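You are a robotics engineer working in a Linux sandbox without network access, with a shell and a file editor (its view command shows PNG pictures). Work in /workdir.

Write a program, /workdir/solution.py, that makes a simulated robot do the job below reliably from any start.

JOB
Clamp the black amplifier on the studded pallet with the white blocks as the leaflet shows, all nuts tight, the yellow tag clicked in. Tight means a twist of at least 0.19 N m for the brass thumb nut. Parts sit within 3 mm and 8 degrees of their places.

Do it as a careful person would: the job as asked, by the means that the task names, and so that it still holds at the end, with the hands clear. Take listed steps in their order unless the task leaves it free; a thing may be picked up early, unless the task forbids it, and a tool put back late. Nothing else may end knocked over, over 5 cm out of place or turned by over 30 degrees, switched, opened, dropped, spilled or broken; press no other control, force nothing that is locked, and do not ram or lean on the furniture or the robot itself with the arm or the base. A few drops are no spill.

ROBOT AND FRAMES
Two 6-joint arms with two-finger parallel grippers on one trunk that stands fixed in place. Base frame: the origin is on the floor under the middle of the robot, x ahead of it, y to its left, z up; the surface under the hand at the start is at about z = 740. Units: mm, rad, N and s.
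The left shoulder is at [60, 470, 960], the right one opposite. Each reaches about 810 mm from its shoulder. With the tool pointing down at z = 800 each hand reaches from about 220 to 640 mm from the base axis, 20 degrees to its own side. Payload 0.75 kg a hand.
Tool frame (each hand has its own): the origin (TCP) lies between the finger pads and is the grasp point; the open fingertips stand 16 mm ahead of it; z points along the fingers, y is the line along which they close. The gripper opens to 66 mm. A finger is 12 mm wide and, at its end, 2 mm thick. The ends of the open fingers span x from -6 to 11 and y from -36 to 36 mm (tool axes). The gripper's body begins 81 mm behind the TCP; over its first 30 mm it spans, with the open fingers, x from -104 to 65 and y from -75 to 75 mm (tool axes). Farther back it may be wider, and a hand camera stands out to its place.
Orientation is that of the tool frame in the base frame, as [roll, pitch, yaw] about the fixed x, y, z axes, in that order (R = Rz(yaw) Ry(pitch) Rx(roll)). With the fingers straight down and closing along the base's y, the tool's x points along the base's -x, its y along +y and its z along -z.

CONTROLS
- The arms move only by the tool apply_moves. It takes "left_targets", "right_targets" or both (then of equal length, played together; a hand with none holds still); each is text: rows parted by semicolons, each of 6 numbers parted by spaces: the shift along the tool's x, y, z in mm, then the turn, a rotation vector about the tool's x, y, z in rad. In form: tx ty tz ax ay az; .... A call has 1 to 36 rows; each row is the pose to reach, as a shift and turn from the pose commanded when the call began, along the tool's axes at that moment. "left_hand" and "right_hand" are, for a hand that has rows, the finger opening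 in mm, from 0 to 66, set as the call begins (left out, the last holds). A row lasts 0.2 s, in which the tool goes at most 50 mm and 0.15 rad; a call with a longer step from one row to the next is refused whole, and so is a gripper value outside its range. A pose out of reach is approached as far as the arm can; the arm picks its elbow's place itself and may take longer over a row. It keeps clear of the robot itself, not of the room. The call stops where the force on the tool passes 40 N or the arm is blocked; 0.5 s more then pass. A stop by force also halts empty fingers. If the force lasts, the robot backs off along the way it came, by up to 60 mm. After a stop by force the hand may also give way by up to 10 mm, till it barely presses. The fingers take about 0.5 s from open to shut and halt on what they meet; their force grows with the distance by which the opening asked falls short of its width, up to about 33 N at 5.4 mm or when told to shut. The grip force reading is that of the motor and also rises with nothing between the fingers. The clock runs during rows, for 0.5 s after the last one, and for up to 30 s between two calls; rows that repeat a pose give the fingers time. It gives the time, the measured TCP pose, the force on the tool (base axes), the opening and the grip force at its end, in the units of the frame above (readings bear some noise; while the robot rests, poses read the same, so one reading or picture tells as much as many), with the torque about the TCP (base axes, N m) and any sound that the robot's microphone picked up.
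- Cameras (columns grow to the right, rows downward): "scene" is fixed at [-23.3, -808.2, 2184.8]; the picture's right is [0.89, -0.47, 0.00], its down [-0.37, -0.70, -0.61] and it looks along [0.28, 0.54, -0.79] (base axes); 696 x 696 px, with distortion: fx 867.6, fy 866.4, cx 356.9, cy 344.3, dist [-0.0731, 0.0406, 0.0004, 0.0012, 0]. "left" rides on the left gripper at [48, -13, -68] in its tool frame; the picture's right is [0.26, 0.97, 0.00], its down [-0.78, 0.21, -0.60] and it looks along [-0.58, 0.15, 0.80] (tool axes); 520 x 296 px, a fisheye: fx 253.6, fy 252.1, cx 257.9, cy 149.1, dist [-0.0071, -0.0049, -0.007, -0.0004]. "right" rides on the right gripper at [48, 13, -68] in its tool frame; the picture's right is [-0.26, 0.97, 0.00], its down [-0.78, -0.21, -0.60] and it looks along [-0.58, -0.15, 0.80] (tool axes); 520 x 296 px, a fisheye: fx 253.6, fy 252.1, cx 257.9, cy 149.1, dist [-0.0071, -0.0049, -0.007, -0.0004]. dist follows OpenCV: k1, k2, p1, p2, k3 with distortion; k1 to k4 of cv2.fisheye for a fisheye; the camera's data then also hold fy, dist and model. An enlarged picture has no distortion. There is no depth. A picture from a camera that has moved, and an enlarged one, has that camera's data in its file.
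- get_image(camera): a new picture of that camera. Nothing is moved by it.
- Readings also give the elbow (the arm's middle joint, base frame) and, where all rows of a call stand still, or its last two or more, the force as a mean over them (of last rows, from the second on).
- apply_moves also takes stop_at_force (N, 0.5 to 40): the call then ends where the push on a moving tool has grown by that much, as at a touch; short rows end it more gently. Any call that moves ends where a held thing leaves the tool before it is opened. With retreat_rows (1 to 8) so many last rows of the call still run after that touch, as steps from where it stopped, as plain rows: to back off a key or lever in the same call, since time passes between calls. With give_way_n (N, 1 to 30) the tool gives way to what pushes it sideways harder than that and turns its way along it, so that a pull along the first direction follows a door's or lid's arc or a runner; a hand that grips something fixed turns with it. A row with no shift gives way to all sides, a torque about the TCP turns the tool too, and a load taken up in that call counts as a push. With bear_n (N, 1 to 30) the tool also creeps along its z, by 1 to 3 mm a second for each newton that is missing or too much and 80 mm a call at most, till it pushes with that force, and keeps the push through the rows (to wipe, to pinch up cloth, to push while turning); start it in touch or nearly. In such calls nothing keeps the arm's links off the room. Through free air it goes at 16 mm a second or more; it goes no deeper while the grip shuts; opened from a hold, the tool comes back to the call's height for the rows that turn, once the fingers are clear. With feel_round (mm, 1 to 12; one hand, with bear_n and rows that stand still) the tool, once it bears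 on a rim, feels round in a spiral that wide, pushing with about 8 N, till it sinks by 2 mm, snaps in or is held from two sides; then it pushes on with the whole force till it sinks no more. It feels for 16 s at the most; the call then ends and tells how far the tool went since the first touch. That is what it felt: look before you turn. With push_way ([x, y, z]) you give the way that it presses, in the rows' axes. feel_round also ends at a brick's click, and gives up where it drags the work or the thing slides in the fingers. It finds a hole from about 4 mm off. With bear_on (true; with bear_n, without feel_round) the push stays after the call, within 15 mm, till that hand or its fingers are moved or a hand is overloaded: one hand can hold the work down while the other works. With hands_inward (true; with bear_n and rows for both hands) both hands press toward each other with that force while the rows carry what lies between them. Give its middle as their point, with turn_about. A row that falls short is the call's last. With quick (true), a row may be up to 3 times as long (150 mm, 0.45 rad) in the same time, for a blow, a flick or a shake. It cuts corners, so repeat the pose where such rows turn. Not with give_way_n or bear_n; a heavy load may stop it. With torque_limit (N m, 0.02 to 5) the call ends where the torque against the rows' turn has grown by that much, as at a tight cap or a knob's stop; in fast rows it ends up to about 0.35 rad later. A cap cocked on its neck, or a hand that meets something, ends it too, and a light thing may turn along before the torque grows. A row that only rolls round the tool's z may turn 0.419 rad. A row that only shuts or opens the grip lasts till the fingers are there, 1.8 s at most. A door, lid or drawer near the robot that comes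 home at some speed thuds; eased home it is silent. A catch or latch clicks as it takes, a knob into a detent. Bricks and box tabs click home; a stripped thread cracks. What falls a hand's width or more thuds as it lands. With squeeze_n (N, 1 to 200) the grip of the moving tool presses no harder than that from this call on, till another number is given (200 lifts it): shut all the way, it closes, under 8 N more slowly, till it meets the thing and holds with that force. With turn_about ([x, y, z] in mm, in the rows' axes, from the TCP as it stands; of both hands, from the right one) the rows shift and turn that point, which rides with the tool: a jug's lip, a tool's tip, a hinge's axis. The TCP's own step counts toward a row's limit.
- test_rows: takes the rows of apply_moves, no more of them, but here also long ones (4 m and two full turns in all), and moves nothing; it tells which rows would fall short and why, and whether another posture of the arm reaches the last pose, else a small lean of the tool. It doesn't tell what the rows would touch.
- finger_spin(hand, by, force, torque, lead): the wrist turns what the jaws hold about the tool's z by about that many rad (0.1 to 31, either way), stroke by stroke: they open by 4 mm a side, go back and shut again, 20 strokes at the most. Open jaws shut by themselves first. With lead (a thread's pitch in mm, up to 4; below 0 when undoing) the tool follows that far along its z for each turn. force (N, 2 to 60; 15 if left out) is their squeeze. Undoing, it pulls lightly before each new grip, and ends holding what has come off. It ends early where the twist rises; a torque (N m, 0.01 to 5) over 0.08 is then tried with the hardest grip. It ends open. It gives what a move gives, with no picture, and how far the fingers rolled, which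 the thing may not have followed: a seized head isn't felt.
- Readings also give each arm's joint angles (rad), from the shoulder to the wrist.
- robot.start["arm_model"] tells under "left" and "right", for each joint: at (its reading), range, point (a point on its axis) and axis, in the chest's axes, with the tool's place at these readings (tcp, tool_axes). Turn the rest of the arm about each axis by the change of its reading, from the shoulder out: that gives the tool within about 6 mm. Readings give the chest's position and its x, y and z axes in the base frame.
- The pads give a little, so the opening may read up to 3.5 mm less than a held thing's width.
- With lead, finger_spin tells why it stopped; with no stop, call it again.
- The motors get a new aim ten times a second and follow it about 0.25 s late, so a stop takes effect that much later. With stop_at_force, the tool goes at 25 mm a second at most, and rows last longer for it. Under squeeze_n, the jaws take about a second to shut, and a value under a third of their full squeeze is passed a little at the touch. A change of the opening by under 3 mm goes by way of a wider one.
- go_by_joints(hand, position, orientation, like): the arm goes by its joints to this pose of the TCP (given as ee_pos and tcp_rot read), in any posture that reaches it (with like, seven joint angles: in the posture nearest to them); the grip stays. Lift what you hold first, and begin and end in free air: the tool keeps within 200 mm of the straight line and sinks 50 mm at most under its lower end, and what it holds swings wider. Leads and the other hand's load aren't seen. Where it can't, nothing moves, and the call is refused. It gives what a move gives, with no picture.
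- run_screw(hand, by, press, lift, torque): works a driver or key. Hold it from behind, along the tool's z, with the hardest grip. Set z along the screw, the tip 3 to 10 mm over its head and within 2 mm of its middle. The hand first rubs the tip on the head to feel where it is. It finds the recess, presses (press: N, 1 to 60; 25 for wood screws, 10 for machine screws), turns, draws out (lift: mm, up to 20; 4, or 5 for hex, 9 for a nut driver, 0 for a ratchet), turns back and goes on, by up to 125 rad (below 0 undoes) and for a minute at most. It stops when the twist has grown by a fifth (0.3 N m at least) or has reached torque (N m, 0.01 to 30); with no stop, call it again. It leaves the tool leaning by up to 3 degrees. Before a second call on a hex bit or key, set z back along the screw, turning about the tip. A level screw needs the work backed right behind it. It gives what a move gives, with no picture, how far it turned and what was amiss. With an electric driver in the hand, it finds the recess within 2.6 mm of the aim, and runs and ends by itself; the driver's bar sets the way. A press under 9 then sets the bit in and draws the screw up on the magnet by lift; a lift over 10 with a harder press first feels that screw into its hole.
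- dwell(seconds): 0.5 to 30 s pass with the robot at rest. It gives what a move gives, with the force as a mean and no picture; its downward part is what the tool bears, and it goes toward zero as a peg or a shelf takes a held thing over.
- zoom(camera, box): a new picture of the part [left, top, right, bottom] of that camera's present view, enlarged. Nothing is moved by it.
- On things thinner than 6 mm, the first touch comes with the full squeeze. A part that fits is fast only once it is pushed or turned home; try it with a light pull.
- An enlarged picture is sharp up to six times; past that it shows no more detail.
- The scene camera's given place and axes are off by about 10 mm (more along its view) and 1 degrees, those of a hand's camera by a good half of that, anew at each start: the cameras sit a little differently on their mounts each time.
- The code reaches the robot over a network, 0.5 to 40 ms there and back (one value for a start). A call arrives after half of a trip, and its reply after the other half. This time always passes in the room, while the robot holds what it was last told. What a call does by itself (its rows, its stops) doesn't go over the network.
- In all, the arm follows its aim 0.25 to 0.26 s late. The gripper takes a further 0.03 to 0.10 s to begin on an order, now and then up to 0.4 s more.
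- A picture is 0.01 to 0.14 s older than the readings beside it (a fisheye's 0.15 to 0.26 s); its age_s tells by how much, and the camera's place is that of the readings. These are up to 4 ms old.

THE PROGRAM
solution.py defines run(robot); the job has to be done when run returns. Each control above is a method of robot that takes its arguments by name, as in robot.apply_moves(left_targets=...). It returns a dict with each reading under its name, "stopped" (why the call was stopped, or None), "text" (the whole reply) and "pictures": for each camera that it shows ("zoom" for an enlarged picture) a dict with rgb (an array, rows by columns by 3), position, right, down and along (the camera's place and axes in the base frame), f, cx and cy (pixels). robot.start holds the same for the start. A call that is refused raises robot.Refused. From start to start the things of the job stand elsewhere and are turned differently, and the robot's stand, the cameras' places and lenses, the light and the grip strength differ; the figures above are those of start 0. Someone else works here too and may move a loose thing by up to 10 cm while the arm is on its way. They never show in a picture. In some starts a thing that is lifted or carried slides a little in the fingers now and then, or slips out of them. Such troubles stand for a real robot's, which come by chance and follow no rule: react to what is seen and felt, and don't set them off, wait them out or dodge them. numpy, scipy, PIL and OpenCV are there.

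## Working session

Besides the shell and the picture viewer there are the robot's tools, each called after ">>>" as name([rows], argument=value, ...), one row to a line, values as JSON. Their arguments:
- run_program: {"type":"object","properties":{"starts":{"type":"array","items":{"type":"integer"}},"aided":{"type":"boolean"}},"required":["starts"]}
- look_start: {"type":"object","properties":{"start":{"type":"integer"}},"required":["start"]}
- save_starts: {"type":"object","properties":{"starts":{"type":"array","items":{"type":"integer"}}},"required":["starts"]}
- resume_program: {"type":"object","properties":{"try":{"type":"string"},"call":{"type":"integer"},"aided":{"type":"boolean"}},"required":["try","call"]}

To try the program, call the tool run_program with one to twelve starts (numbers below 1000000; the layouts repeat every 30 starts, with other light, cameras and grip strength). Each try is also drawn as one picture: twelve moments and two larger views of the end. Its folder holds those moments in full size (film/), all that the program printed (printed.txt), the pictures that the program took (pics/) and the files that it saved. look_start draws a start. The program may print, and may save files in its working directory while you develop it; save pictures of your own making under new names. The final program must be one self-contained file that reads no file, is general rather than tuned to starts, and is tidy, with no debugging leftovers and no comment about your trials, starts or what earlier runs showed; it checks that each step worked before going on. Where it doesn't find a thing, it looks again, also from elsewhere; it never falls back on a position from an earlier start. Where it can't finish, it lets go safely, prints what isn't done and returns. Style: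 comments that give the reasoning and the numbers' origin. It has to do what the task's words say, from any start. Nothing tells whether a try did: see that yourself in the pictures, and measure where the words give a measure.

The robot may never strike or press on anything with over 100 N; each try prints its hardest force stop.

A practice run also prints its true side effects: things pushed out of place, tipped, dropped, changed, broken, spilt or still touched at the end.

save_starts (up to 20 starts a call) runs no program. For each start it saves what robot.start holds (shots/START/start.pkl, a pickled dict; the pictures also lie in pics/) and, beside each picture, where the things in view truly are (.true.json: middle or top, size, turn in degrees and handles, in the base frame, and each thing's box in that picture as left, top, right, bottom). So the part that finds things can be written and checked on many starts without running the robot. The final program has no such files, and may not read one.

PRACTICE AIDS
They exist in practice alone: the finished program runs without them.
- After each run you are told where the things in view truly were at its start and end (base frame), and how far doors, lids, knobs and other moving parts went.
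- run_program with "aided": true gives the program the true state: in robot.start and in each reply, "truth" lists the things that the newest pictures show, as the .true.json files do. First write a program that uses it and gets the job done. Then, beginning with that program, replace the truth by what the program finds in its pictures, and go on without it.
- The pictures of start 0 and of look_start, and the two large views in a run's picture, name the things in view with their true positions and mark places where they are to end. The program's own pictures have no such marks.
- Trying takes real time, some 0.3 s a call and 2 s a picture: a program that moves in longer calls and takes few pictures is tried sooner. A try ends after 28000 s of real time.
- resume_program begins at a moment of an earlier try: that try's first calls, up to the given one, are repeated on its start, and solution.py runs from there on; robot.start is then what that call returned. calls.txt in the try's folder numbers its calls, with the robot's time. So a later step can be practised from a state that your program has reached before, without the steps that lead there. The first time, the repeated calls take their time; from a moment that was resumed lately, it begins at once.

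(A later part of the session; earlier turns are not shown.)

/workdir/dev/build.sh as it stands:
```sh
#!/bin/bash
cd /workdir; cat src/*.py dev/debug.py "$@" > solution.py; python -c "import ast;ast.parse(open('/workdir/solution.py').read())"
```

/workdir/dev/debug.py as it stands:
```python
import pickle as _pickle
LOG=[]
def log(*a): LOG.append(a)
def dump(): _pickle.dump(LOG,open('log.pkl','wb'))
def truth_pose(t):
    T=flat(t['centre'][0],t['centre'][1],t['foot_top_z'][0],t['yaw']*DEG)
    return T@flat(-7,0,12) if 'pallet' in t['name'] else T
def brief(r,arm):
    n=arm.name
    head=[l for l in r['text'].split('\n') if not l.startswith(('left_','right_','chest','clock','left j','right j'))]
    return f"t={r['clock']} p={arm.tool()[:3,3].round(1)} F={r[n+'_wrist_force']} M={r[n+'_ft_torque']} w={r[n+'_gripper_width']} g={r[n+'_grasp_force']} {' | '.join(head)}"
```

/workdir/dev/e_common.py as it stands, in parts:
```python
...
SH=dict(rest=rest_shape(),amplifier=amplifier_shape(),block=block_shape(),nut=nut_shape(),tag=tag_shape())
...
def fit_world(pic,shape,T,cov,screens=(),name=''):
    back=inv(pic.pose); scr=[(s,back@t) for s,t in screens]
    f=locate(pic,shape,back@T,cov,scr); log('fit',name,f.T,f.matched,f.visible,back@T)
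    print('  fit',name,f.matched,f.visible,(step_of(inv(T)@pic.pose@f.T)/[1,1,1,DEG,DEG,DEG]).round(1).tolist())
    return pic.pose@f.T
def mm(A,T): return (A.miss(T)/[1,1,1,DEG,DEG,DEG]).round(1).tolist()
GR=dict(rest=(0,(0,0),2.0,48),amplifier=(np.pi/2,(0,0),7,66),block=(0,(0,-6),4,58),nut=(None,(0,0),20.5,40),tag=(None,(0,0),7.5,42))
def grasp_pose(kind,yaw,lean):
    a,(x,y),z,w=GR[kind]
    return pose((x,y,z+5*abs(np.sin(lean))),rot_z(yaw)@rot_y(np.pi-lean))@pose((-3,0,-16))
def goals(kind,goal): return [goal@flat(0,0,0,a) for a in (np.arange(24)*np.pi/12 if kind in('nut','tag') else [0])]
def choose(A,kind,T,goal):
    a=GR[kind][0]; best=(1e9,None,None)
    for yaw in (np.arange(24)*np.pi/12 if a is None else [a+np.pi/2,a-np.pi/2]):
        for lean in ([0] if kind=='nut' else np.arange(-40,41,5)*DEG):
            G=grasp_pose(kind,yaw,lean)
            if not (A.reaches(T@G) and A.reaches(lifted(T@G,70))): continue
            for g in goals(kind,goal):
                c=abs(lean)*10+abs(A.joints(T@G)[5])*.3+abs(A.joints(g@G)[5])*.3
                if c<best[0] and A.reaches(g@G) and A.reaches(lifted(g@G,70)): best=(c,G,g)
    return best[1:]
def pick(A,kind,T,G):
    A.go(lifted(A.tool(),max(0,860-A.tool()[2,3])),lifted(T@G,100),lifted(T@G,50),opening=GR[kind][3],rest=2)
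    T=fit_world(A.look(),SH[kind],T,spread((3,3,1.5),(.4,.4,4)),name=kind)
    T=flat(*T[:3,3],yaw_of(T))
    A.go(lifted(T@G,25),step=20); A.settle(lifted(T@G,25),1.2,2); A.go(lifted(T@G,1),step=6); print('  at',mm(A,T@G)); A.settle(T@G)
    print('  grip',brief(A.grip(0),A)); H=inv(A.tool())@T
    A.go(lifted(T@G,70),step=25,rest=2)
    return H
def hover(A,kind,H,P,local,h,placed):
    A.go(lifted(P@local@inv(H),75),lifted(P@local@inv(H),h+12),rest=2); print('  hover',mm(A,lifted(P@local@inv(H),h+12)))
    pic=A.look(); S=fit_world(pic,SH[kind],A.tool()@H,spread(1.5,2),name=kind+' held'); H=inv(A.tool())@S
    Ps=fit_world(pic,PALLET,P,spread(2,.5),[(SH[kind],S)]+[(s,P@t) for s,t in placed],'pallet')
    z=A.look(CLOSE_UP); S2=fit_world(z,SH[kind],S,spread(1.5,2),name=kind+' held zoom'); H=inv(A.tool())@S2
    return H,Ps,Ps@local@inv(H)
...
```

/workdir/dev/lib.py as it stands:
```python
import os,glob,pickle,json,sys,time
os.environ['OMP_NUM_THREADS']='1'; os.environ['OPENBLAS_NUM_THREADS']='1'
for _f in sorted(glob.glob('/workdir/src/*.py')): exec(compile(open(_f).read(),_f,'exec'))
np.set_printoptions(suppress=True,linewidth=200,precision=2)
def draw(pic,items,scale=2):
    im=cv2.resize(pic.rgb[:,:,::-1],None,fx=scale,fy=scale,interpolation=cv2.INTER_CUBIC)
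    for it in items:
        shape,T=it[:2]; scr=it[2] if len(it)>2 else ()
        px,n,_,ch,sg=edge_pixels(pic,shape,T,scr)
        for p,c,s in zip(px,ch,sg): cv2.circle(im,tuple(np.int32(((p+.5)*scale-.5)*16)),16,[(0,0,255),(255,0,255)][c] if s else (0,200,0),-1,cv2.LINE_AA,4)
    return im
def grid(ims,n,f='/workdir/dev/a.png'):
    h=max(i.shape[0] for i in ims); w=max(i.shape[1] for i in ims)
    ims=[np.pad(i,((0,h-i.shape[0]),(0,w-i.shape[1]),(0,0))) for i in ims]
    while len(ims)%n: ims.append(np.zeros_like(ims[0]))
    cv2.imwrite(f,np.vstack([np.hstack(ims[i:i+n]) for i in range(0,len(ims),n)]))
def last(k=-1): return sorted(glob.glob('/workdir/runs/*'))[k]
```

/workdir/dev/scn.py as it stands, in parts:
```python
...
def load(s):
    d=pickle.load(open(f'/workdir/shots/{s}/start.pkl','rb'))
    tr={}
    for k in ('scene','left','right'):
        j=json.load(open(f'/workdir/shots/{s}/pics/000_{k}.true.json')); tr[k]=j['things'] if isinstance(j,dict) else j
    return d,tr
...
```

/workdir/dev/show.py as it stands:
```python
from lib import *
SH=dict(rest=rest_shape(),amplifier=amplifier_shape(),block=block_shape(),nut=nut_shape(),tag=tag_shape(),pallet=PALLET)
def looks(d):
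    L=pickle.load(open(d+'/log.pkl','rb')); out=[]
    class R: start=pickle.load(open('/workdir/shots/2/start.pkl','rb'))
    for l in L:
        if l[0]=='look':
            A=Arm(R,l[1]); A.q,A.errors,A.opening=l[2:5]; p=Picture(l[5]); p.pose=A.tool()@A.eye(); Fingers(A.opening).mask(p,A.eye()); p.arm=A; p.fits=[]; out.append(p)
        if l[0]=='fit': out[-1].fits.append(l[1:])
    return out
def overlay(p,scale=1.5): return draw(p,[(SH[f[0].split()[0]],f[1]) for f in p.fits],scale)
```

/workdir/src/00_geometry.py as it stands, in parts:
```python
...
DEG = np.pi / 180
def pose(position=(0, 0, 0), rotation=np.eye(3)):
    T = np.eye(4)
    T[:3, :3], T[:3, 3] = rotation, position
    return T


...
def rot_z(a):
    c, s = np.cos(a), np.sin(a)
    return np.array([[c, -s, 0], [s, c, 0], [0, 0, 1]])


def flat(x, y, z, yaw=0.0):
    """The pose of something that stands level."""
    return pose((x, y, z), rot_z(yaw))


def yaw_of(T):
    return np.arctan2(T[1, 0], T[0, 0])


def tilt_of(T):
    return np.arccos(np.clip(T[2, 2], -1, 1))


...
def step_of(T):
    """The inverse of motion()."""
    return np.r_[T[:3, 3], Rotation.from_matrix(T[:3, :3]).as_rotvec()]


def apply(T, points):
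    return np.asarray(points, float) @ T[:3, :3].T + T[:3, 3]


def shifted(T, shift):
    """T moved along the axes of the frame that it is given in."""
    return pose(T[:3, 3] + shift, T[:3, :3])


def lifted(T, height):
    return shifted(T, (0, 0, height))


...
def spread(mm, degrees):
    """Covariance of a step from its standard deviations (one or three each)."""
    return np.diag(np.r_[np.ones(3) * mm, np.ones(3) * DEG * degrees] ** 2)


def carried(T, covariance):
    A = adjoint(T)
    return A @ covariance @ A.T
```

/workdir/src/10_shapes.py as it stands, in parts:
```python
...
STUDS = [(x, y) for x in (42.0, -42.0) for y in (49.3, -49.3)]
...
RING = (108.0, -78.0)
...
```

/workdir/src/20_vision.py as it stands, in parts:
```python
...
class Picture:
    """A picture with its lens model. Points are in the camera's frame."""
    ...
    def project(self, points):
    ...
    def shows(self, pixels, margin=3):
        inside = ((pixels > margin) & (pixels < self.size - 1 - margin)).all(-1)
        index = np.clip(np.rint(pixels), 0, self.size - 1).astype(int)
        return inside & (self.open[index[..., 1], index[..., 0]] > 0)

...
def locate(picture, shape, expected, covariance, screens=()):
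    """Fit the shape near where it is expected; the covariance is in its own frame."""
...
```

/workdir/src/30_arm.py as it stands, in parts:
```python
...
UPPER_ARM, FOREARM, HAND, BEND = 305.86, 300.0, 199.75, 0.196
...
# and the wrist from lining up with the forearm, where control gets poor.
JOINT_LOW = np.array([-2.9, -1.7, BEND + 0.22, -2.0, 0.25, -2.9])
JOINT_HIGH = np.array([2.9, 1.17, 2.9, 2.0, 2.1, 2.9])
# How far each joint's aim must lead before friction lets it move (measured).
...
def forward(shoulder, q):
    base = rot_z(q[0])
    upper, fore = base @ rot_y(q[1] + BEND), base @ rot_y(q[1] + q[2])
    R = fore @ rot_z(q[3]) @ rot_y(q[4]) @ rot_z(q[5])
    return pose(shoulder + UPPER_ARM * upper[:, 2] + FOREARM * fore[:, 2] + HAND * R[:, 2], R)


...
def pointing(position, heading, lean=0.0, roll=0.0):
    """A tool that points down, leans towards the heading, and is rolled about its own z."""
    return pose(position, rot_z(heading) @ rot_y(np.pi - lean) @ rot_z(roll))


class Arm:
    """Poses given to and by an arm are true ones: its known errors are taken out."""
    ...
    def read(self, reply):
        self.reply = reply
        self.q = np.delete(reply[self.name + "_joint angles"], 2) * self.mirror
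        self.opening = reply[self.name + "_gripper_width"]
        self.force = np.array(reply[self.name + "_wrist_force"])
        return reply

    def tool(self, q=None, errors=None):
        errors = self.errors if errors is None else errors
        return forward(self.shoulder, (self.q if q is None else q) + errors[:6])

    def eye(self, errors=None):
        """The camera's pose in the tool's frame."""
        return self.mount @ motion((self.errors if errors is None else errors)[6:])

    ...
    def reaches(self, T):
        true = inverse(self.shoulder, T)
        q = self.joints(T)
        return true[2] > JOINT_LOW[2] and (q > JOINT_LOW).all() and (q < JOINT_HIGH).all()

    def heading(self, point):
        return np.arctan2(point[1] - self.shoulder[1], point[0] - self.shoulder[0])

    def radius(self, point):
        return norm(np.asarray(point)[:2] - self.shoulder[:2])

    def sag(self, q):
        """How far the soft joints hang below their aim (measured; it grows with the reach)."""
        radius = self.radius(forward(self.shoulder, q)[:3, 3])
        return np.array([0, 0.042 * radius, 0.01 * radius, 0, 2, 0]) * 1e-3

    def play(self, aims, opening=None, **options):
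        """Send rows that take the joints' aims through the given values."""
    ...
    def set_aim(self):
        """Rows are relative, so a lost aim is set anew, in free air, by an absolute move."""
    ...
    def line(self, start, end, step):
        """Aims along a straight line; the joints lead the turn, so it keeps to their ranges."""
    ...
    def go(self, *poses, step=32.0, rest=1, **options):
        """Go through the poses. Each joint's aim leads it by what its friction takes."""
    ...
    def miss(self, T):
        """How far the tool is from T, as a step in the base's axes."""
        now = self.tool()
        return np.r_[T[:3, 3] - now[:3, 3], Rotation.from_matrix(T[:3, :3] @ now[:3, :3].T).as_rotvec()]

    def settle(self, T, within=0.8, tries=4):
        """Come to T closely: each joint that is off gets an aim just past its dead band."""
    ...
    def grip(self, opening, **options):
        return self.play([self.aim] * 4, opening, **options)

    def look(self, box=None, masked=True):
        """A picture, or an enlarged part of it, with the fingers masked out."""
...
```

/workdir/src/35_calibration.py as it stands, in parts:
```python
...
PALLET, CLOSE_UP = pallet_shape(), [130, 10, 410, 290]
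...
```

View /workdir/dev/a.png

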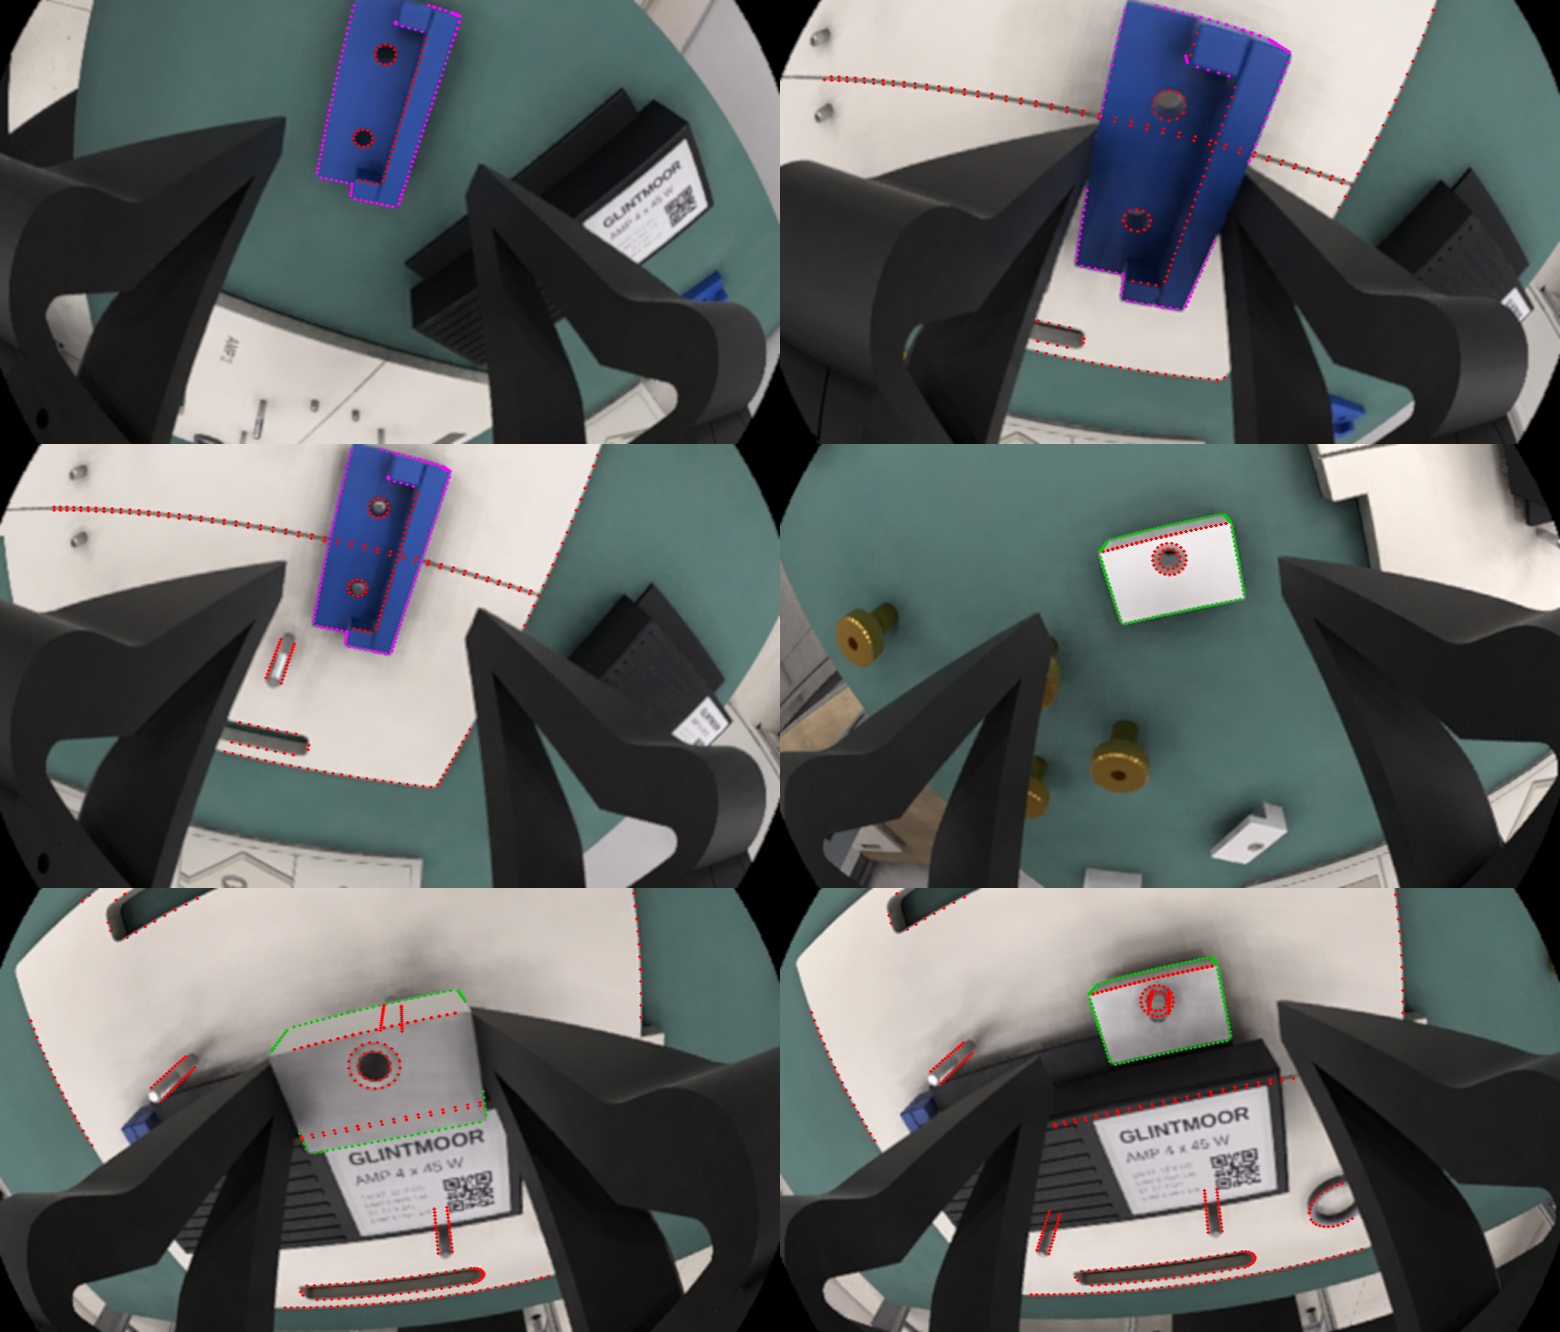

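```bash
cd /workdir/dev && cat > t12.py <<'E'
from show import *
L=pickle.load(open(last()+'/log.pkl','rb'))
ims=[]
for k,l in enumerate([l for l in L if l[0]=='scene']):
    T,q,P,a,z=l[1:]; p=Picture(a)
    f=locate(p,PALLET,inv(p.pose)@P,carried(inv(inv(p.pose)@P),spread(10,1))) if k==0 else f
    print(f.matched,f.visible); C=P@inv(f.T)
    U,V=np.meshgrid(np.arange(-520,40,.4),np.arange(-130,130,.4))
    pts=np.dstack([0*U,V,U] if k==0 else [V,0*U,U])
    im=cv2.remap(p.rgb[:,:,::-1],p.project(apply(inv(C)@T,pts)).astype(np.float32),None,cv2.INTER_CUBIC); pz=Picture(z)
    px=pz.project(apply(inv(pz.pose)@p.pose@inv(C)@T,pts)).astype(np.float32); ok=pz.shows(px); im[ok]=cv2.remap(pz.rgb[:,:,::-1],px,None,cv2.INTER_CUBIC)[ok]
    im=np.uint8(np.clip(255*(im/160.)**.7,0,255)).copy()
    for u in range(-500,40,50): cv2.line(im,(int((u+520)/.4),0),(int((u+520)/.4),650),(0,0,255)); cv2.putText(im,str(u),(int((u+520)/.4),12),0,.45,(0,255,255))
    for v in range(-100,130,50): cv2.line(im,(0,int((v+130)/.4)),(1400,int((v+130)/.4)),(0,0,255)); cv2.putText(im,str(v),(0,int((v+130)/.4)),0,.45,(0,255,255))
    ims.append(im); print(q)
grid(ims,1)
zz=[l for l in L if l[0]=='look' and l[5]['rgb'].shape[0]>300 and abs(l[5]['f']-353)>30][0]
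print({k:v for k,v in zz[5].items() if k!='rgb'}); 
class R: start=pickle.load(open('/workdir/shots/2/start.pkl','rb'))
A=Arm(R,'right'); print(step_of(inv(forward(A.shoulder,zz[2])@A.mount)@Picture(zz[5]).pose))
E
python t12.py
```

```text
475 517
[ 0.92  0.46  2.11 -3.06  0.74  3.07]
475 517
[ 0.92  0.48  2.08 -3.06  0.72  0.62]
{'position': array([ 170.6, -313.2, 1005.6]), 'right': array([-0.6 ,  0.8 , -0.02]), 'down': array([0.64, 0.5 , 0.58]), 'along': array([ 0.47,  0.34, -0.81]), 'f': 208.4, 'cx': 446.7, 'cy': 446.7, 'age_s': 0.224}
[-1.15  0.12  0.56 -0.    0.   -0.  ]
```

View /workdir/dev/a.png

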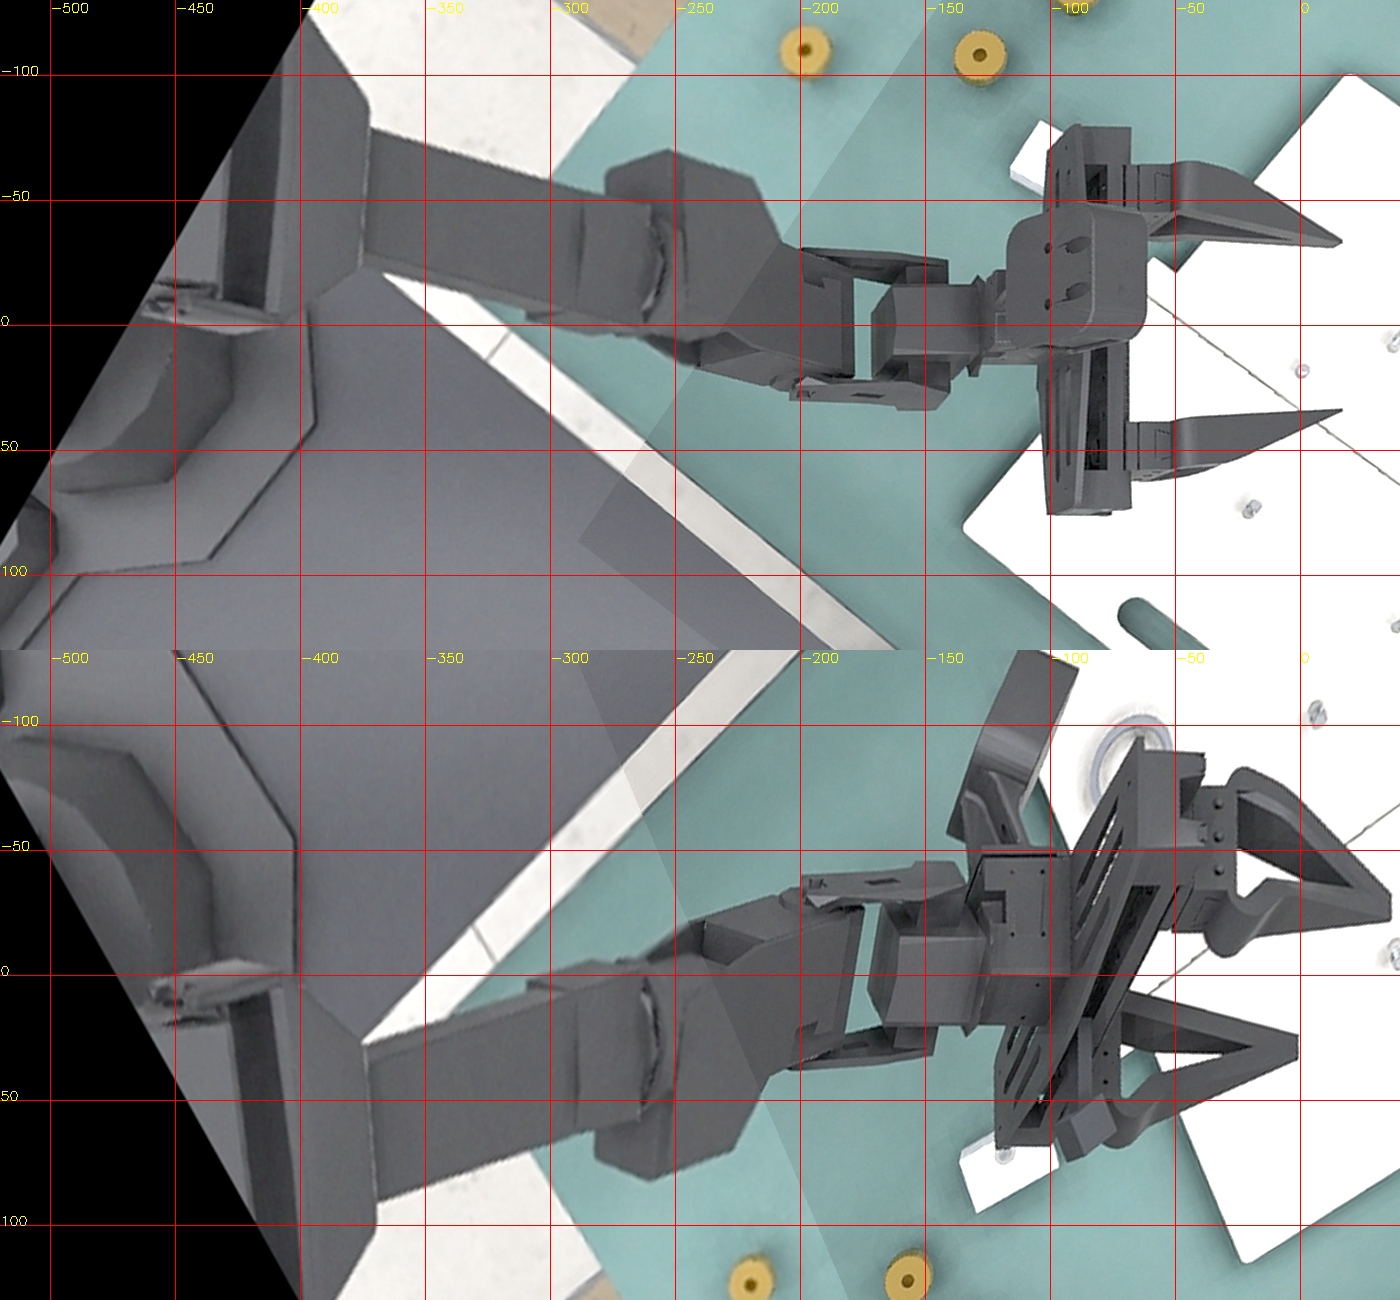

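```bash
cd /workdir
cat > dev/e4.py <<'E'
def run(robot):
  try:
    L,R=Arm(robot,'left'),Arm(robot,'right')
    L.errors=np.array([0.01202, -0.00056, 0.00331, -0.0083, 0.01329, 0.01247, 1.73757, 3.69734, 2.44579, 0.00054, 0.00779, 0.00284])
    R.errors=np.array([0.00879, -0.0028, 0.00452, -0.00178, -0.02443, 0.01421, 0.7334, 3.06588, 6.75729, 0.00493, 0.00913, -0.00941])
    P=flat(398.5,28.5,752.6,-1.569); placed=[(SH['amplifier'],flat(0,0,9,0))]; A=R; A.set_aim()
    kind='nut'; local=flat(*STUDS[0],17.6); T=flat(437,-248,740); G,g=choose(A,kind,T,P@local); local=inv(P)@g
    H=pick(A,kind,T,G); H,Ps,goal=hover(A,kind,H,P,local,14.4,placed); h=14.4
    A.go(lifted(goal,h+3),step=4); A.settle(lifted(goal,h+3),.6); print('  above',mm(A,lifted(goal,h+3)))
    for d in (2,5,8): print('  down',d,brief(A.go(lifted(goal,h-d),step=2,rest=2),A),mm(A,goal))
    A.look(CLOSE_UP)
    A.go(A.tool()); print(brief(A.grip(40),A)); fit_world(A.look(CLOSE_UP),SH['nut'],lifted(Ps@local,h-2),spread(2,2),name='nut released')
    for i in range(6):
        r=A.read(robot.finger_spin(hand='right',by=20,force=15,torque=0.25,lead=1.0)); print('spin',brief(r,A),mm(A,goal),A.q[5].round(2))
        fit_world(A.look(CLOSE_UP),SH['nut'],A.tool()@H,spread(2,2),name='nut spun')
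        if 'twist' in r['text'] and 'rose' in r['text']: break
  finally: dump()
E
dev/build.sh dev/e_common.py dev/e4.py
```

```text
(no output)
```

>>> resume_program(try="runs/013_start24", call=173, aided=true)

```text
start 24: the program crashed; ended at 340 s after 1 calls; force stops 0; side effects: none; picture: runs/014_start24/film.png
truly, at the start (base frame, mm): studded pallet middle [398.0, 23.0, 762.0], turned -90.0 degrees; blue rest middle [280.0, 226.0, 749.0], turned 5.0 degrees; blue rest middle [588.0, 283.0, 749.0], turned -23.0 degrees; black amplifier middle [434.0, 283.0, 754.0], turned 74.0 degrees; white clamp block middle [422.0, -185.0, 749.0], turned -97.0 degrees; white clamp block middle [271.0, -301.0, 749.0], turned -136.0 degrees; white clamp block middle [632.0, -313.0, 749.0], turned -118.0 degrees; white clamp block middle [585.0, -199.0, 749.0], turned 133.0 degrees; brass thumb nut middle [437.0, -248.0, 754.0], turned 104.0 degrees; brass thumb nut middle [490.0, -234.0, 754.0], turned -110.0 degrees; brass thumb nut middle [497.0, -291.0, 754.0], turned -117.0 degrees; brass thumb nut middle [390.0, -317.0, 754.0], turned 1.0 degrees; yellow code tag middle [619.0, -55.0, 748.0], turned -112.0 degrees; box of nitrile gloves middle [621.0, -570.0, 1064.0], turned -90.0 degrees
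truly, at the end (base frame, mm): studded pallet middle [400.0, 22.0, 762.0], turned -90.0 degrees; blue rest middle [400.0, 97.0, 761.0], turned 91.0 degrees; blue rest middle [588.0, 283.0, 749.0], turned -23.0 degrees; black amplifier middle [401.0, 30.0, 775.0], turned -89.0 degrees; white clamp block middle [444.0, -13.0, 761.0], turned 91.0 degrees; white clamp block middle [271.0, -301.0, 749.0], turned -136.0 degrees; white clamp block middle [632.0, -313.0, 749.0], turned -118.0 degrees; white clamp block middle [312.0, -10.0, 765.0], turned -154.0 degrees; brass thumb nut middle [437.0, -248.0, 754.0], turned 104.0 degrees; brass thumb nut middle [490.0, -234.0, 754.0], turned -110.0 degrees; brass thumb nut middle [497.0, -291.0, 754.0], turned -117.0 degrees; brass thumb nut middle [390.0, -317.0, 754.0], turned 1.0 degrees; yellow code tag middle [619.0, -55.0, 748.0], turned -112.0 degrees; leaflet middle [759.0, -6.0, 873.0], turned -87.0 degrees
Traceback (most recent call last):
  File "solution.py", line 874, in run
    kind='nut'; local=flat(*STUDS[0],17.6); T=flat(437,-248,740); G,g=choose(A,kind,T,P@local); local=inv(P)@g
                                                                                                      ~~~~~~^~
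ValueError: matmul: Input operand 1 does not have enough dimensions (has 0, gufunc core with signature (n?,k),(k,m?)->(n?,m?) requires 1)
```

```bash
cd /workdir && python - <<'E'
s=open('/workdir/src/30_arm.py').read()
s=s.replace('''    def heading(self, point):''','''    def nearest(self, T):
        """T, drawn towards the shoulder as far as it takes to reach it."""
        inward = -rot_z(self.heading(T[:3, 3] - HAND * T[:3, 2]))[:, 0]
        return next((shifted(T, d * inward) for d in range(0, 200, 2) if self.reaches(shifted(T, d * inward))), T)

    def heading(self, point):''').replace("JOINT_HIGH = np.array([2.9, 1.17,","JOINT_HIGH = np.array([2.9, 1.2,").replace("BEND + 0.22","BEND + 0.18")
open('/workdir/src/30_arm.py','w').write(s)
s=open('dev/e_common.py').read()
s=s.replace("A.reaches(lifted(g@G,70))","A.reaches(lifted(g@G,20))").replace("A.go(lifted(P@local@inv(H),75),lifted(P@local@inv(H),h+12),rest=2)","A.go(A.nearest(lifted(P@local@inv(H),75)),A.nearest(lifted(P@local@inv(H),h+12)),rest=4)").replace("opening=GR[kind][3],rest=2","opening=GR[kind][3],rest=4")
open('dev/e_common.py','w').write(s)
E
sed -i 's/P=flat(398.5,28.5/P=flat(399.5,29/' dev/e4.py; dev/build.sh dev/e_common.py dev/e4.py
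```

```text
(no output)
```

>>> resume_program(try="runs/013_start24", call=173)

```text
start 24: the program ran to its end; ended at 617 s after 38 calls; force stops 0; side effects: amp nut0 is still touched; picture: runs/015_start24/film.png
truly, at the start (base frame, mm): studded pallet middle [398.0, 23.0, 762.0], turned -90.0 degrees; blue rest middle [280.0, 226.0, 749.0], turned 5.0 degrees; blue rest middle [588.0, 283.0, 749.0], turned -23.0 degrees; black amplifier middle [434.0, 283.0, 754.0], turned 74.0 degrees; white clamp block middle [422.0, -185.0, 749.0], turned -97.0 degrees; white clamp block middle [271.0, -301.0, 749.0], turned -136.0 degrees; white clamp block middle [632.0, -313.0, 749.0], turned -118.0 degrees; white clamp block middle [585.0, -199.0, 749.0], turned 133.0 degrees; brass thumb nut middle [437.0, -248.0, 754.0], turned 104.0 degrees; brass thumb nut middle [490.0, -234.0, 754.0], turned -110.0 degrees; brass thumb nut middle [497.0, -291.0, 754.0], turned -117.0 degrees; brass thumb nut middle [390.0, -317.0, 754.0], turned 1.0 degrees; yellow code tag middle [619.0, -55.0, 748.0], turned -112.0 degrees; box of nitrile gloves middle [621.0, -570.0, 1064.0], turned -90.0 degrees
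truly, at the end (base frame, mm): studded pallet middle [387.0, 12.0, 762.0], turned -94.0 degrees; blue rest middle [392.0, 86.0, 761.0], turned 85.0 degrees; blue rest middle [588.0, 283.0, 749.0], turned -23.0 degrees; black amplifier middle [385.0, 7.0, 774.0], turned -98.0 degrees; white clamp block middle [428.0, -28.0, 761.0], turned 94.0 degrees; white clamp block middle [271.0, -301.0, 749.0], turned -136.0 degrees; white clamp block middle [632.0, -313.0, 749.0], turned -118.0 degrees; white clamp block middle [298.0, -14.0, 765.0], turned -158.0 degrees; brass thumb nut middle [434.0, -27.0, 789.0], turned 153.0 degrees; brass thumb nut middle [490.0, -234.0, 754.0], turned -110.0 degrees; brass thumb nut middle [497.0, -291.0, 754.0], turned -117.0 degrees; brass thumb nut middle [390.0, -317.0, 754.0], turned 1.0 degrees; yellow code tag middle [619.0, -55.0, 748.0], turned -112.0 degrees; leaflet middle [759.0, -6.0, 873.0], turned -87.0 degrees
  fit nut 65 85 [2.6, 2.8, 0.3, -0.0, 0.0, 0.0]
  at [1.0, 0.8, -0.2, 0.3, -0.0, -0.1]
  grip t=356.7 p=[ 442.  -244.2  776.4] F=[2.5, 2.2, -0.2] M=[-0.03, 0.05, -0.02] w=23.6 g=26.4 
  hover [2.2, 0.8, 1.5, 0.3, -0.1, -0.1]
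  fit nut held 53 73 [0.3, -0.0, -0.0, 0.1, -0.1, -0.0]
  fit pallet 179 191 [-2.4, 0.2, -0.3, -0.1, 0.1, 0.6]
  fit nut held zoom 52 72 [-0.0, 0.1, 0.4, 0.1, -0.2, -0.0]
  above [-0.6, 0.3, -6.7, -0.1, 0.1, -0.0]
  down 2 t=374.6 p=[448.   -8.6 819.7] F=[5.1, 5.3, 1.1] M=[-0.09, 0.05, 0.08] w=23.7 g=26.4  [-0.6, -0.1, -14.2, -0.3, 0.2, -0.0]
  down 5 t=376.1 p=[447.7  -7.5 820.3] F=[-3.7, -5.4, 2.9] M=[0.09, -0.03, 0.07] w=23.7 g=26.3  [-0.3, -1.2, -14.8, -0.3, 0.3, -0.1]
  down 8 t=378.1 p=[447.6  -7.6 820. ] F=[2.8, 2.8, 10.3] M=[-0.27, 0.14, 0.01] w=23.7 g=26.0  [-0.2, -1.1, -14.6, -0.6, 0.5, -0.1]
t=380.8 p=[446.1  -9.1 809.8] F=[3.7, 5.0, -0.6] M=[-0.03, 0.0, -0.03] w=40.6 g=0.0 
  fit nut released 56 92 [-0.1, 0.8, -3.9, 0.2, -0.4, -0.0]
spin t=450.7 p=[443.9 -16.3 803.6] F=[6.0, 6.4, 4.0] M=[-0.01, 0.18, 0.08] w=66.2 g=0.1 fingers rolled: 5.76 | strokes: 5 [3.5, 7.6, 1.9, -0.7, -1.2, -82.8] 3.06
  fit nut spun 67 97 [2.2, 1.3, 6.5, 0.1, 1.2, 0.0]
spin t=476.4 p=[439.5 -20.9 786.4] F=[-1.2, -0.6, 0.0] M=[-0.09, -0.04, 0.05] w=19.1 g=15.0 fingers rolled: 0.052 | strokes: 3 | stopped: the arm has no room for the strokes [7.9, 12.2, 19.1, -1.1, -2.0, -82.5] 3.06
  fit nut spun 9 61 [-0.0, 0.2, 0.1, -0.0, 0.0, 0.0]
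spin t=500.9 p=[439.5 -22.4 786.7] F=[6.1, 6.8, 2.7] M=[-0.02, 0.07, 0.09] w=18.9 g=15.1 fingers rolled: 0.262 | strokes: 3 | stopped: the arm has no room for the strokes [7.9, 13.7, 18.8, -1.6, -1.6, -101.0] 2.73
  fit nut spun 5 60 [0.1, 0.1, 0.3, 0.0, -0.1, -0.0]
spin t=531.1 p=[440.6 -28.9 788.4] F=[4.3, 5.7, 3.3] M=[-0.02, 0.05, 0.14] w=19.5 g=13.9 fingers rolled: 0.995 | strokes: 3 | stopped: the arm has no room for the strokes [6.8, 20.2, 17.0, -1.1, -1.9, -109.9] 2.57
  fit nut spun 16 65 [3.5, 1.3, 2.4, -0.5, 0.7, 0.0]
spin t=590.9 p=[443.1 -28.4 794.8] F=[5.0, 4.2, -0.9] M=[0.0, 0.03, 0.07] w=66.1 g=0.1 fingers rolled: 1.239 | strokes: 3 [4.3, 19.7, 10.6, -0.2, -1.5, -82.1] 3.06
  fit nut spun 11 92 [1.1, -0.9, 0.5, 0.5, 0.6, 0.0]
spin t=617.0 p=[434.3 -25.3 787.2] F=[3.1, 3.7, -0.1] M=[-0.09, 0.03, 0.08] w=19.0 g=15.0 fingers rolled: 0.07 | strokes: 3 | stopped: the arm has no room for the strokes [13.1, 16.6, 18.3, -0.4, -1.7, -103.3] 2.7
  fit nut spun 10 68 [-3.2, 3.9, -1.0, -1.8, -1.5, 0.0]
```

```bash
cd /workdir && sed -i 's/rot_y(np.pi-lean))@pose((-3,0,-16))/rot_y(np.pi-lean))@pose((0 if kind=="nut" else -3,0,-16))/' dev/e_common.py && cat > dev/e4.py <<'E'
def run(robot):
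  try:
    L,R=Arm(robot,'left'),Arm(robot,'right')
    R.errors=np.array([0.00879, -0.0028, 0.00452, -0.00178, -0.02443, 0.01421, 0.7334, 3.06588, 6.75729, 0.00493, 0.00913, -0.00941])
    P=flat(399.5,29,752.6,-1.569); placed=[(SH['amplifier'],flat(0,0,9,0))]; A=R; A.set_aim()
    p=apply(P,(*STUDS[1],36)); T=pointing(p,np.pi/2*0)
    A.go(lifted(T,45),opening=20); A.settle(lifted(T,35)); A.go(T,step=6); A.grip(0); A.go(shifted(T,(-32,-32,0)),step=5); A.go(A.tool()); A.grip(20); A.go(lifted(A.tool(),90),rest=4,opening=30)
    P=fit_world(A.look(),PALLET,shifted(P,(-25,-25,0)),spread((8,8,1),(.3,.3,2)),[(s,P@t) for s,t in placed],'pallet'); P=flat(*P[:3,3],yaw_of(P))
    kind='nut'; local=flat(*STUDS[0],17.6); T=flat(437,-248,740); G,g=choose(A,kind,T,P@local); local=inv(P)@g
    H=pick(A,kind,T,G); H,Ps,goal=hover(A,kind,H,P,local,14.4,placed); h=14.4; print(A.radius(goal[:3,3]),H[:3,3])
    A.go(lifted(goal,h+3),step=4); A.settle(lifted(goal,h+3),.6); print('  above',mm(A,lifted(goal,h+3)))
    for d in (2,5,8,11): print('  down',d,brief(A.go(lifted(goal,h-d),step=2,rest=2),A),mm(A,goal))
    if A.miss(goal)[2]<-h+3:
        r=A.play([A.aim]*3,bear_n=6,feel_round=3); print('  feel',brief(r,A),mm(A,goal))
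    def nut():
        z=A.look(CLOSE_UP); back=inv(z.pose); f=locate(z,SH['nut'],back@pose(np.r_[goal[:2,3],A.tool()[2,3]-36.5]),spread((2,2,2),(.5,.5,.01))); log('fit','nut',f.T,f.matched,f.visible,None); N=z.pose@f.T
        return (inv(Ps)@N)[:3,3].round(1).tolist(),f.matched,f.visible
    def roll(to,**kw):
        n=int(abs(to-A.aim[5])/.4)+1
        return A.play([np.r_[A.aim[:5],a] for a in np.linspace(A.aim[5],to,n+1)[1:]],**kw)
    print(nut())
    print('first',brief(roll(2.6,torque_limit=.15),A),mm(A,goal))
    for i in range(12):
        A.grip(36); n=nut(); A.set_aim(); roll(-2.6)
        T=A.tool(); T=pointing(np.r_[(Ps@local)[:2,3],Ps[2,3]+n[0][2]+36.5],A.heading(T[:3,3]),0,-2.6); A.settle(T,.8,2); A.grip(0)
        r=roll(2.6,torque_limit=.15); print(i,n,brief(r,A)[:330],A.q[5].round(2))
        if r['stopped']: break
    for i in range(8):
        r=A.play([A.aim+[0,0,0,0,0,.03]]*2); print(r['right_ft_torque'],(A.aim[5]-A.q[5]).round(3),A.q[5].round(3),r['stopped'])
        if r['right_ft_torque'][2]>.4: break
    A.grip(36); print(nut())
  finally: dump()
E
dev/build.sh dev/e_common.py dev/e4.py
```

```text
(no output)
```

>>> resume_program(try="runs/013_start24", call=173)

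```text
start 24: the program ran to its end; ended at 483 s after 83 calls; force stops 0; side effects: none; picture: runs/016_start24/film.png
truly, at the start (base frame, mm): studded pallet middle [398.0, 23.0, 762.0], turned -90.0 degrees; blue rest middle [280.0, 226.0, 749.0], turned 5.0 degrees; blue rest middle [588.0, 283.0, 749.0], turned -23.0 degrees; black amplifier middle [434.0, 283.0, 754.0], turned 74.0 degrees; white clamp block middle [422.0, -185.0, 749.0], turned -97.0 degrees; white clamp block middle [271.0, -301.0, 749.0], turned -136.0 degrees; white clamp block middle [632.0, -313.0, 749.0], turned -118.0 degrees; white clamp block middle [585.0, -199.0, 749.0], turned 133.0 degrees; brass thumb nut middle [437.0, -248.0, 754.0], turned 104.0 degrees; brass thumb nut middle [490.0, -234.0, 754.0], turned -110.0 degrees; brass thumb nut middle [497.0, -291.0, 754.0], turned -117.0 degrees; brass thumb nut middle [390.0, -317.0, 754.0], turned 1.0 degrees; yellow code tag middle [619.0, -55.0, 748.0], turned -112.0 degrees; box of nitrile gloves middle [621.0, -570.0, 1064.0], turned -90.0 degrees
truly, at the end (base frame, mm): studded pallet middle [372.0, -10.0, 762.0], turned -89.0 degrees; blue rest middle [372.0, 65.0, 761.0], turned 91.0 degrees; blue rest middle [588.0, 283.0, 749.0], turned -23.0 degrees; black amplifier middle [373.0, -2.0, 775.0], turned -89.0 degrees; white clamp block middle [417.0, -44.0, 761.0], turned 91.0 degrees; white clamp block middle [271.0, -301.0, 749.0], turned -136.0 degrees; white clamp block middle [632.0, -313.0, 749.0], turned -118.0 degrees; white clamp block middle [285.0, -41.0, 765.0], turned -154.0 degrees; brass thumb nut middle [422.0, -44.0, 784.0], turned 96.0 degrees; brass thumb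 nut middle [490.0, -234.0, 754.0], turned -110.0 degrees; brass thumb nut middle [497.0, -291.0, 754.0], turned -117.0 degrees; brass thumb nut middle [390.0, -317.0, 754.0], turned 1.0 degrees; yellow code tag middle [619.0, -55.0, 748.0], turned -112.0 degrees; leaflet middle [759.0, -6.0, 873.0], turned -87.0 degrees
  fit pallet 192 219 [4.4, -1.8, -0.1, 0.1, 0.1, 2.1]
  fit nut 66 85 [2.4, 2.5, 0.3, -0.0, -0.0, 0.0]
  at [-0.1, 0.5, -2.4, -0.2, 0.2, 0.0]
  grip t=375.4 p=[ 440.6 -244.3  777.2] F=[1.9, 1.7, 0.4] M=[-0.02, 0.05, 0.03] w=23.2 g=26.0 
  hover [0.4, 0.1, -0.9, 0.0, 0.1, -0.1]
  fit nut held 55 74 [1.3, 0.9, -0.1, -0.2, -0.0, -0.0]
  fit pallet 104 116 [0.2, 0.3, -0.5, -0.0, 0.0, -0.0]
  fit nut held zoom 55 74 [-0.2, 0.2, 0.6, 0.2, -0.2, -0.0]
562.8529739518532 [ 0.20403703  0.0380857  36.48553178]
  above [0.1, 0.5, -0.3, -0.1, 0.3, -0.1]
  down 2 t=384.8 p=[423.8 -40.3 820.4] F=[-5.3, -6.4, 1.6] M=[0.02, -0.05, 0.03] w=23.2 g=26.3  [0.1, -0.3, -14.4, -0.0, 0.0, -0.1]
  down 5 t=386.3 p=[423.9 -40.5 815. ] F=[-0.1, -1.1, 1.0] M=[0.07, -0.05, 0.05] w=23.2 g=25.9  [0.0, -0.2, -9.0, -0.1, 0.2, -0.1]
  down 8 t=387.6 p=[423.6 -40.6 813.9] F=[-3.9, -3.9, -0.1] M=[0.0, -0.02, 0.02] w=23.2 g=26.2  [0.3, -0.1, -7.8, -0.1, 0.0, -0.1]
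  down 11 t=389.2 p=[424.1 -39.4 813. ] F=[-0.4, 0.1, 7.6] M=[-0.2, 0.13, 0.04] w=23.2 g=25.7  [-0.1, -1.2, -7.0, -0.4, 0.2, -0.0]
([40.6, 49.5, 24.5], 55, 75)
first t=391.3 p=[424.  -40.1 813. ] F=[-4.9, -5.0, 4.1] M=[-0.2, 0.0, 0.06] w=23.1 g=26.1  [-0.0, -0.5, -7.0, -0.3, -0.5, 146.2]
0 ([41.8, 49.1, 24.3], 69, 94) t=403.8 p=[421.9 -42.9 809.9] F=[2.0, 1.5, -0.6] M=[0.1, 0.11, 0.1] w=23.2 g=25.6  2.59
1 ([43.5, 47.9, 22.9], 64, 95) t=416.8 p=[423.8 -36.5 811.4] F=[3.3, 4.9, 3.9] M=[-0.09, 0.07, 0.03] w=23.4 g=25.6  2.58
2 ([42.2, 49.5, 22.0], 70, 96) t=430.6 p=[421.6 -43.8 808. ] F=[-2.2, -2.4, -0.2] M=[0.09, -0.01, 0.1] w=23.4 g=26.2  2.58
3 ([43.7, 46.9, 21.1], 67, 95) t=443.2 p=[422.6 -40.6 808.3] F=[1.1, 1.4, 4.0] M=[-0.02, 0.16, 0.1] w=23.3 g=25.8  2.58
4 ([43.5, 47.4, 20.2], 65, 96) t=455.7 p=[422.7 -39.  807.4] F=[1.2, 0.8, -1.0] M=[-0.14, 0.03, 0.08] w=23.1 g=26.0  2.58
5 ([43.8, 47.7, 19.7], 68, 96) t=467.2 p=[421.7 -41.1 806.3] F=[1.3, 0.9, 0.7] M=[0.1, 0.15, 0.07] w=24.1 g=26.2  2.58
6 ([43.2, 46.7, 17.9], 64, 95) t=480.0 p=[417.8 -34.4 805.7] F=[0.0, 1.2, 3.6] M=[-0.01, -0.1, -0.17] w=20.7 g=26.0 stopped in row 13 (right hand): the torque grew by the amount asked; the commanded pose is now the measured one 1.91
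[0.09, -0.12, 0.25] 0.028 1.908 None
[0.01, 0.04, 0.46] 0.034 1.932 None
([43.3, 47.7, 17.6], 66, 100)
```

```bash
cd /workdir
cat > dev/e5.py <<'E'
def run(robot):
  try:
    L,R=Arm(robot,'left'),Arm(robot,'right')
    R.errors=np.array([0.00879, -0.0028, 0.00452, -0.00178, -0.02443, 0.01421, 0.7334, 3.06588, 6.75729, 0.00493, 0.00913, -0.00941])
    P=flat(399.5,29,752.6,-1.569); placed=[(SH['amplifier'],flat(0,0,9,0))]; A=R; A.set_aim()
    kind='tag'; local=flat(*RING,0); T=flat(619,-55,740); G,g=choose(A,kind,T,P@local); local=inv(P)@g; print('lean',180-tilt_of(G)/DEG)
    H=pick(A,kind,T,G); H,Ps,goal=hover(A,kind,H,P,local,6,placed); h=6
    A.go(lifted(goal,h+3),step=4); A.settle(lifted(goal,h+3),.6); print('  above',mm(A,lifted(goal,h+3)))
    for d in (3,6,9): print('  down',d,brief(A.go(lifted(goal,h-d),step=2,rest=2),A),mm(A,goal))
    A.go(A.tool()); A.grip(40); A.go(lifted(goal,40),step=10)
    p=apply(Ps,(*RING,16)); T=pointing(p,A.heading(p))@pose((-3,0,-16)); A.go(lifted(T,30),rest=4)
    fit_world(A.look(CLOSE_UP),SH['tag'],Ps@local,spread(2,2),name='tag set')
    A.grip(8); A.go(lifted(T,6),step=5); A.settle(lifted(T,6))
    def force(q,F):
        J=np.array([forward(A.shoulder,q+s)[:3,3]-forward(A.shoulder,q)[:3,3] for s in 1e-5*np.eye(6)])/1e-5
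        return J@F/1000
    K=np.array([300,300,200,30,30,20.])
    A.go(lifted(T,0),step=2); q=A.q
    for F in (5,10,14,18,22,26,30):
        aim=q-A.sag(q)+force(q,np.array([0,0,-F]))/K
        r=A.play([aim]*3); print(F,brief(r,A),mm(A,T))
        if 'click' in r['text']: break
    A.go(lifted(T,30),rest=4,opening=40); fit_world(A.look(CLOSE_UP),SH['tag'],Ps@local,spread(2,2),name='tag pressed')
    print([k for k in r if 'left' not in k and 'right' not in k])
  finally: dump()
E
dev/build.sh dev/e_common.py dev/e5.py
```

```text
(no output)
```

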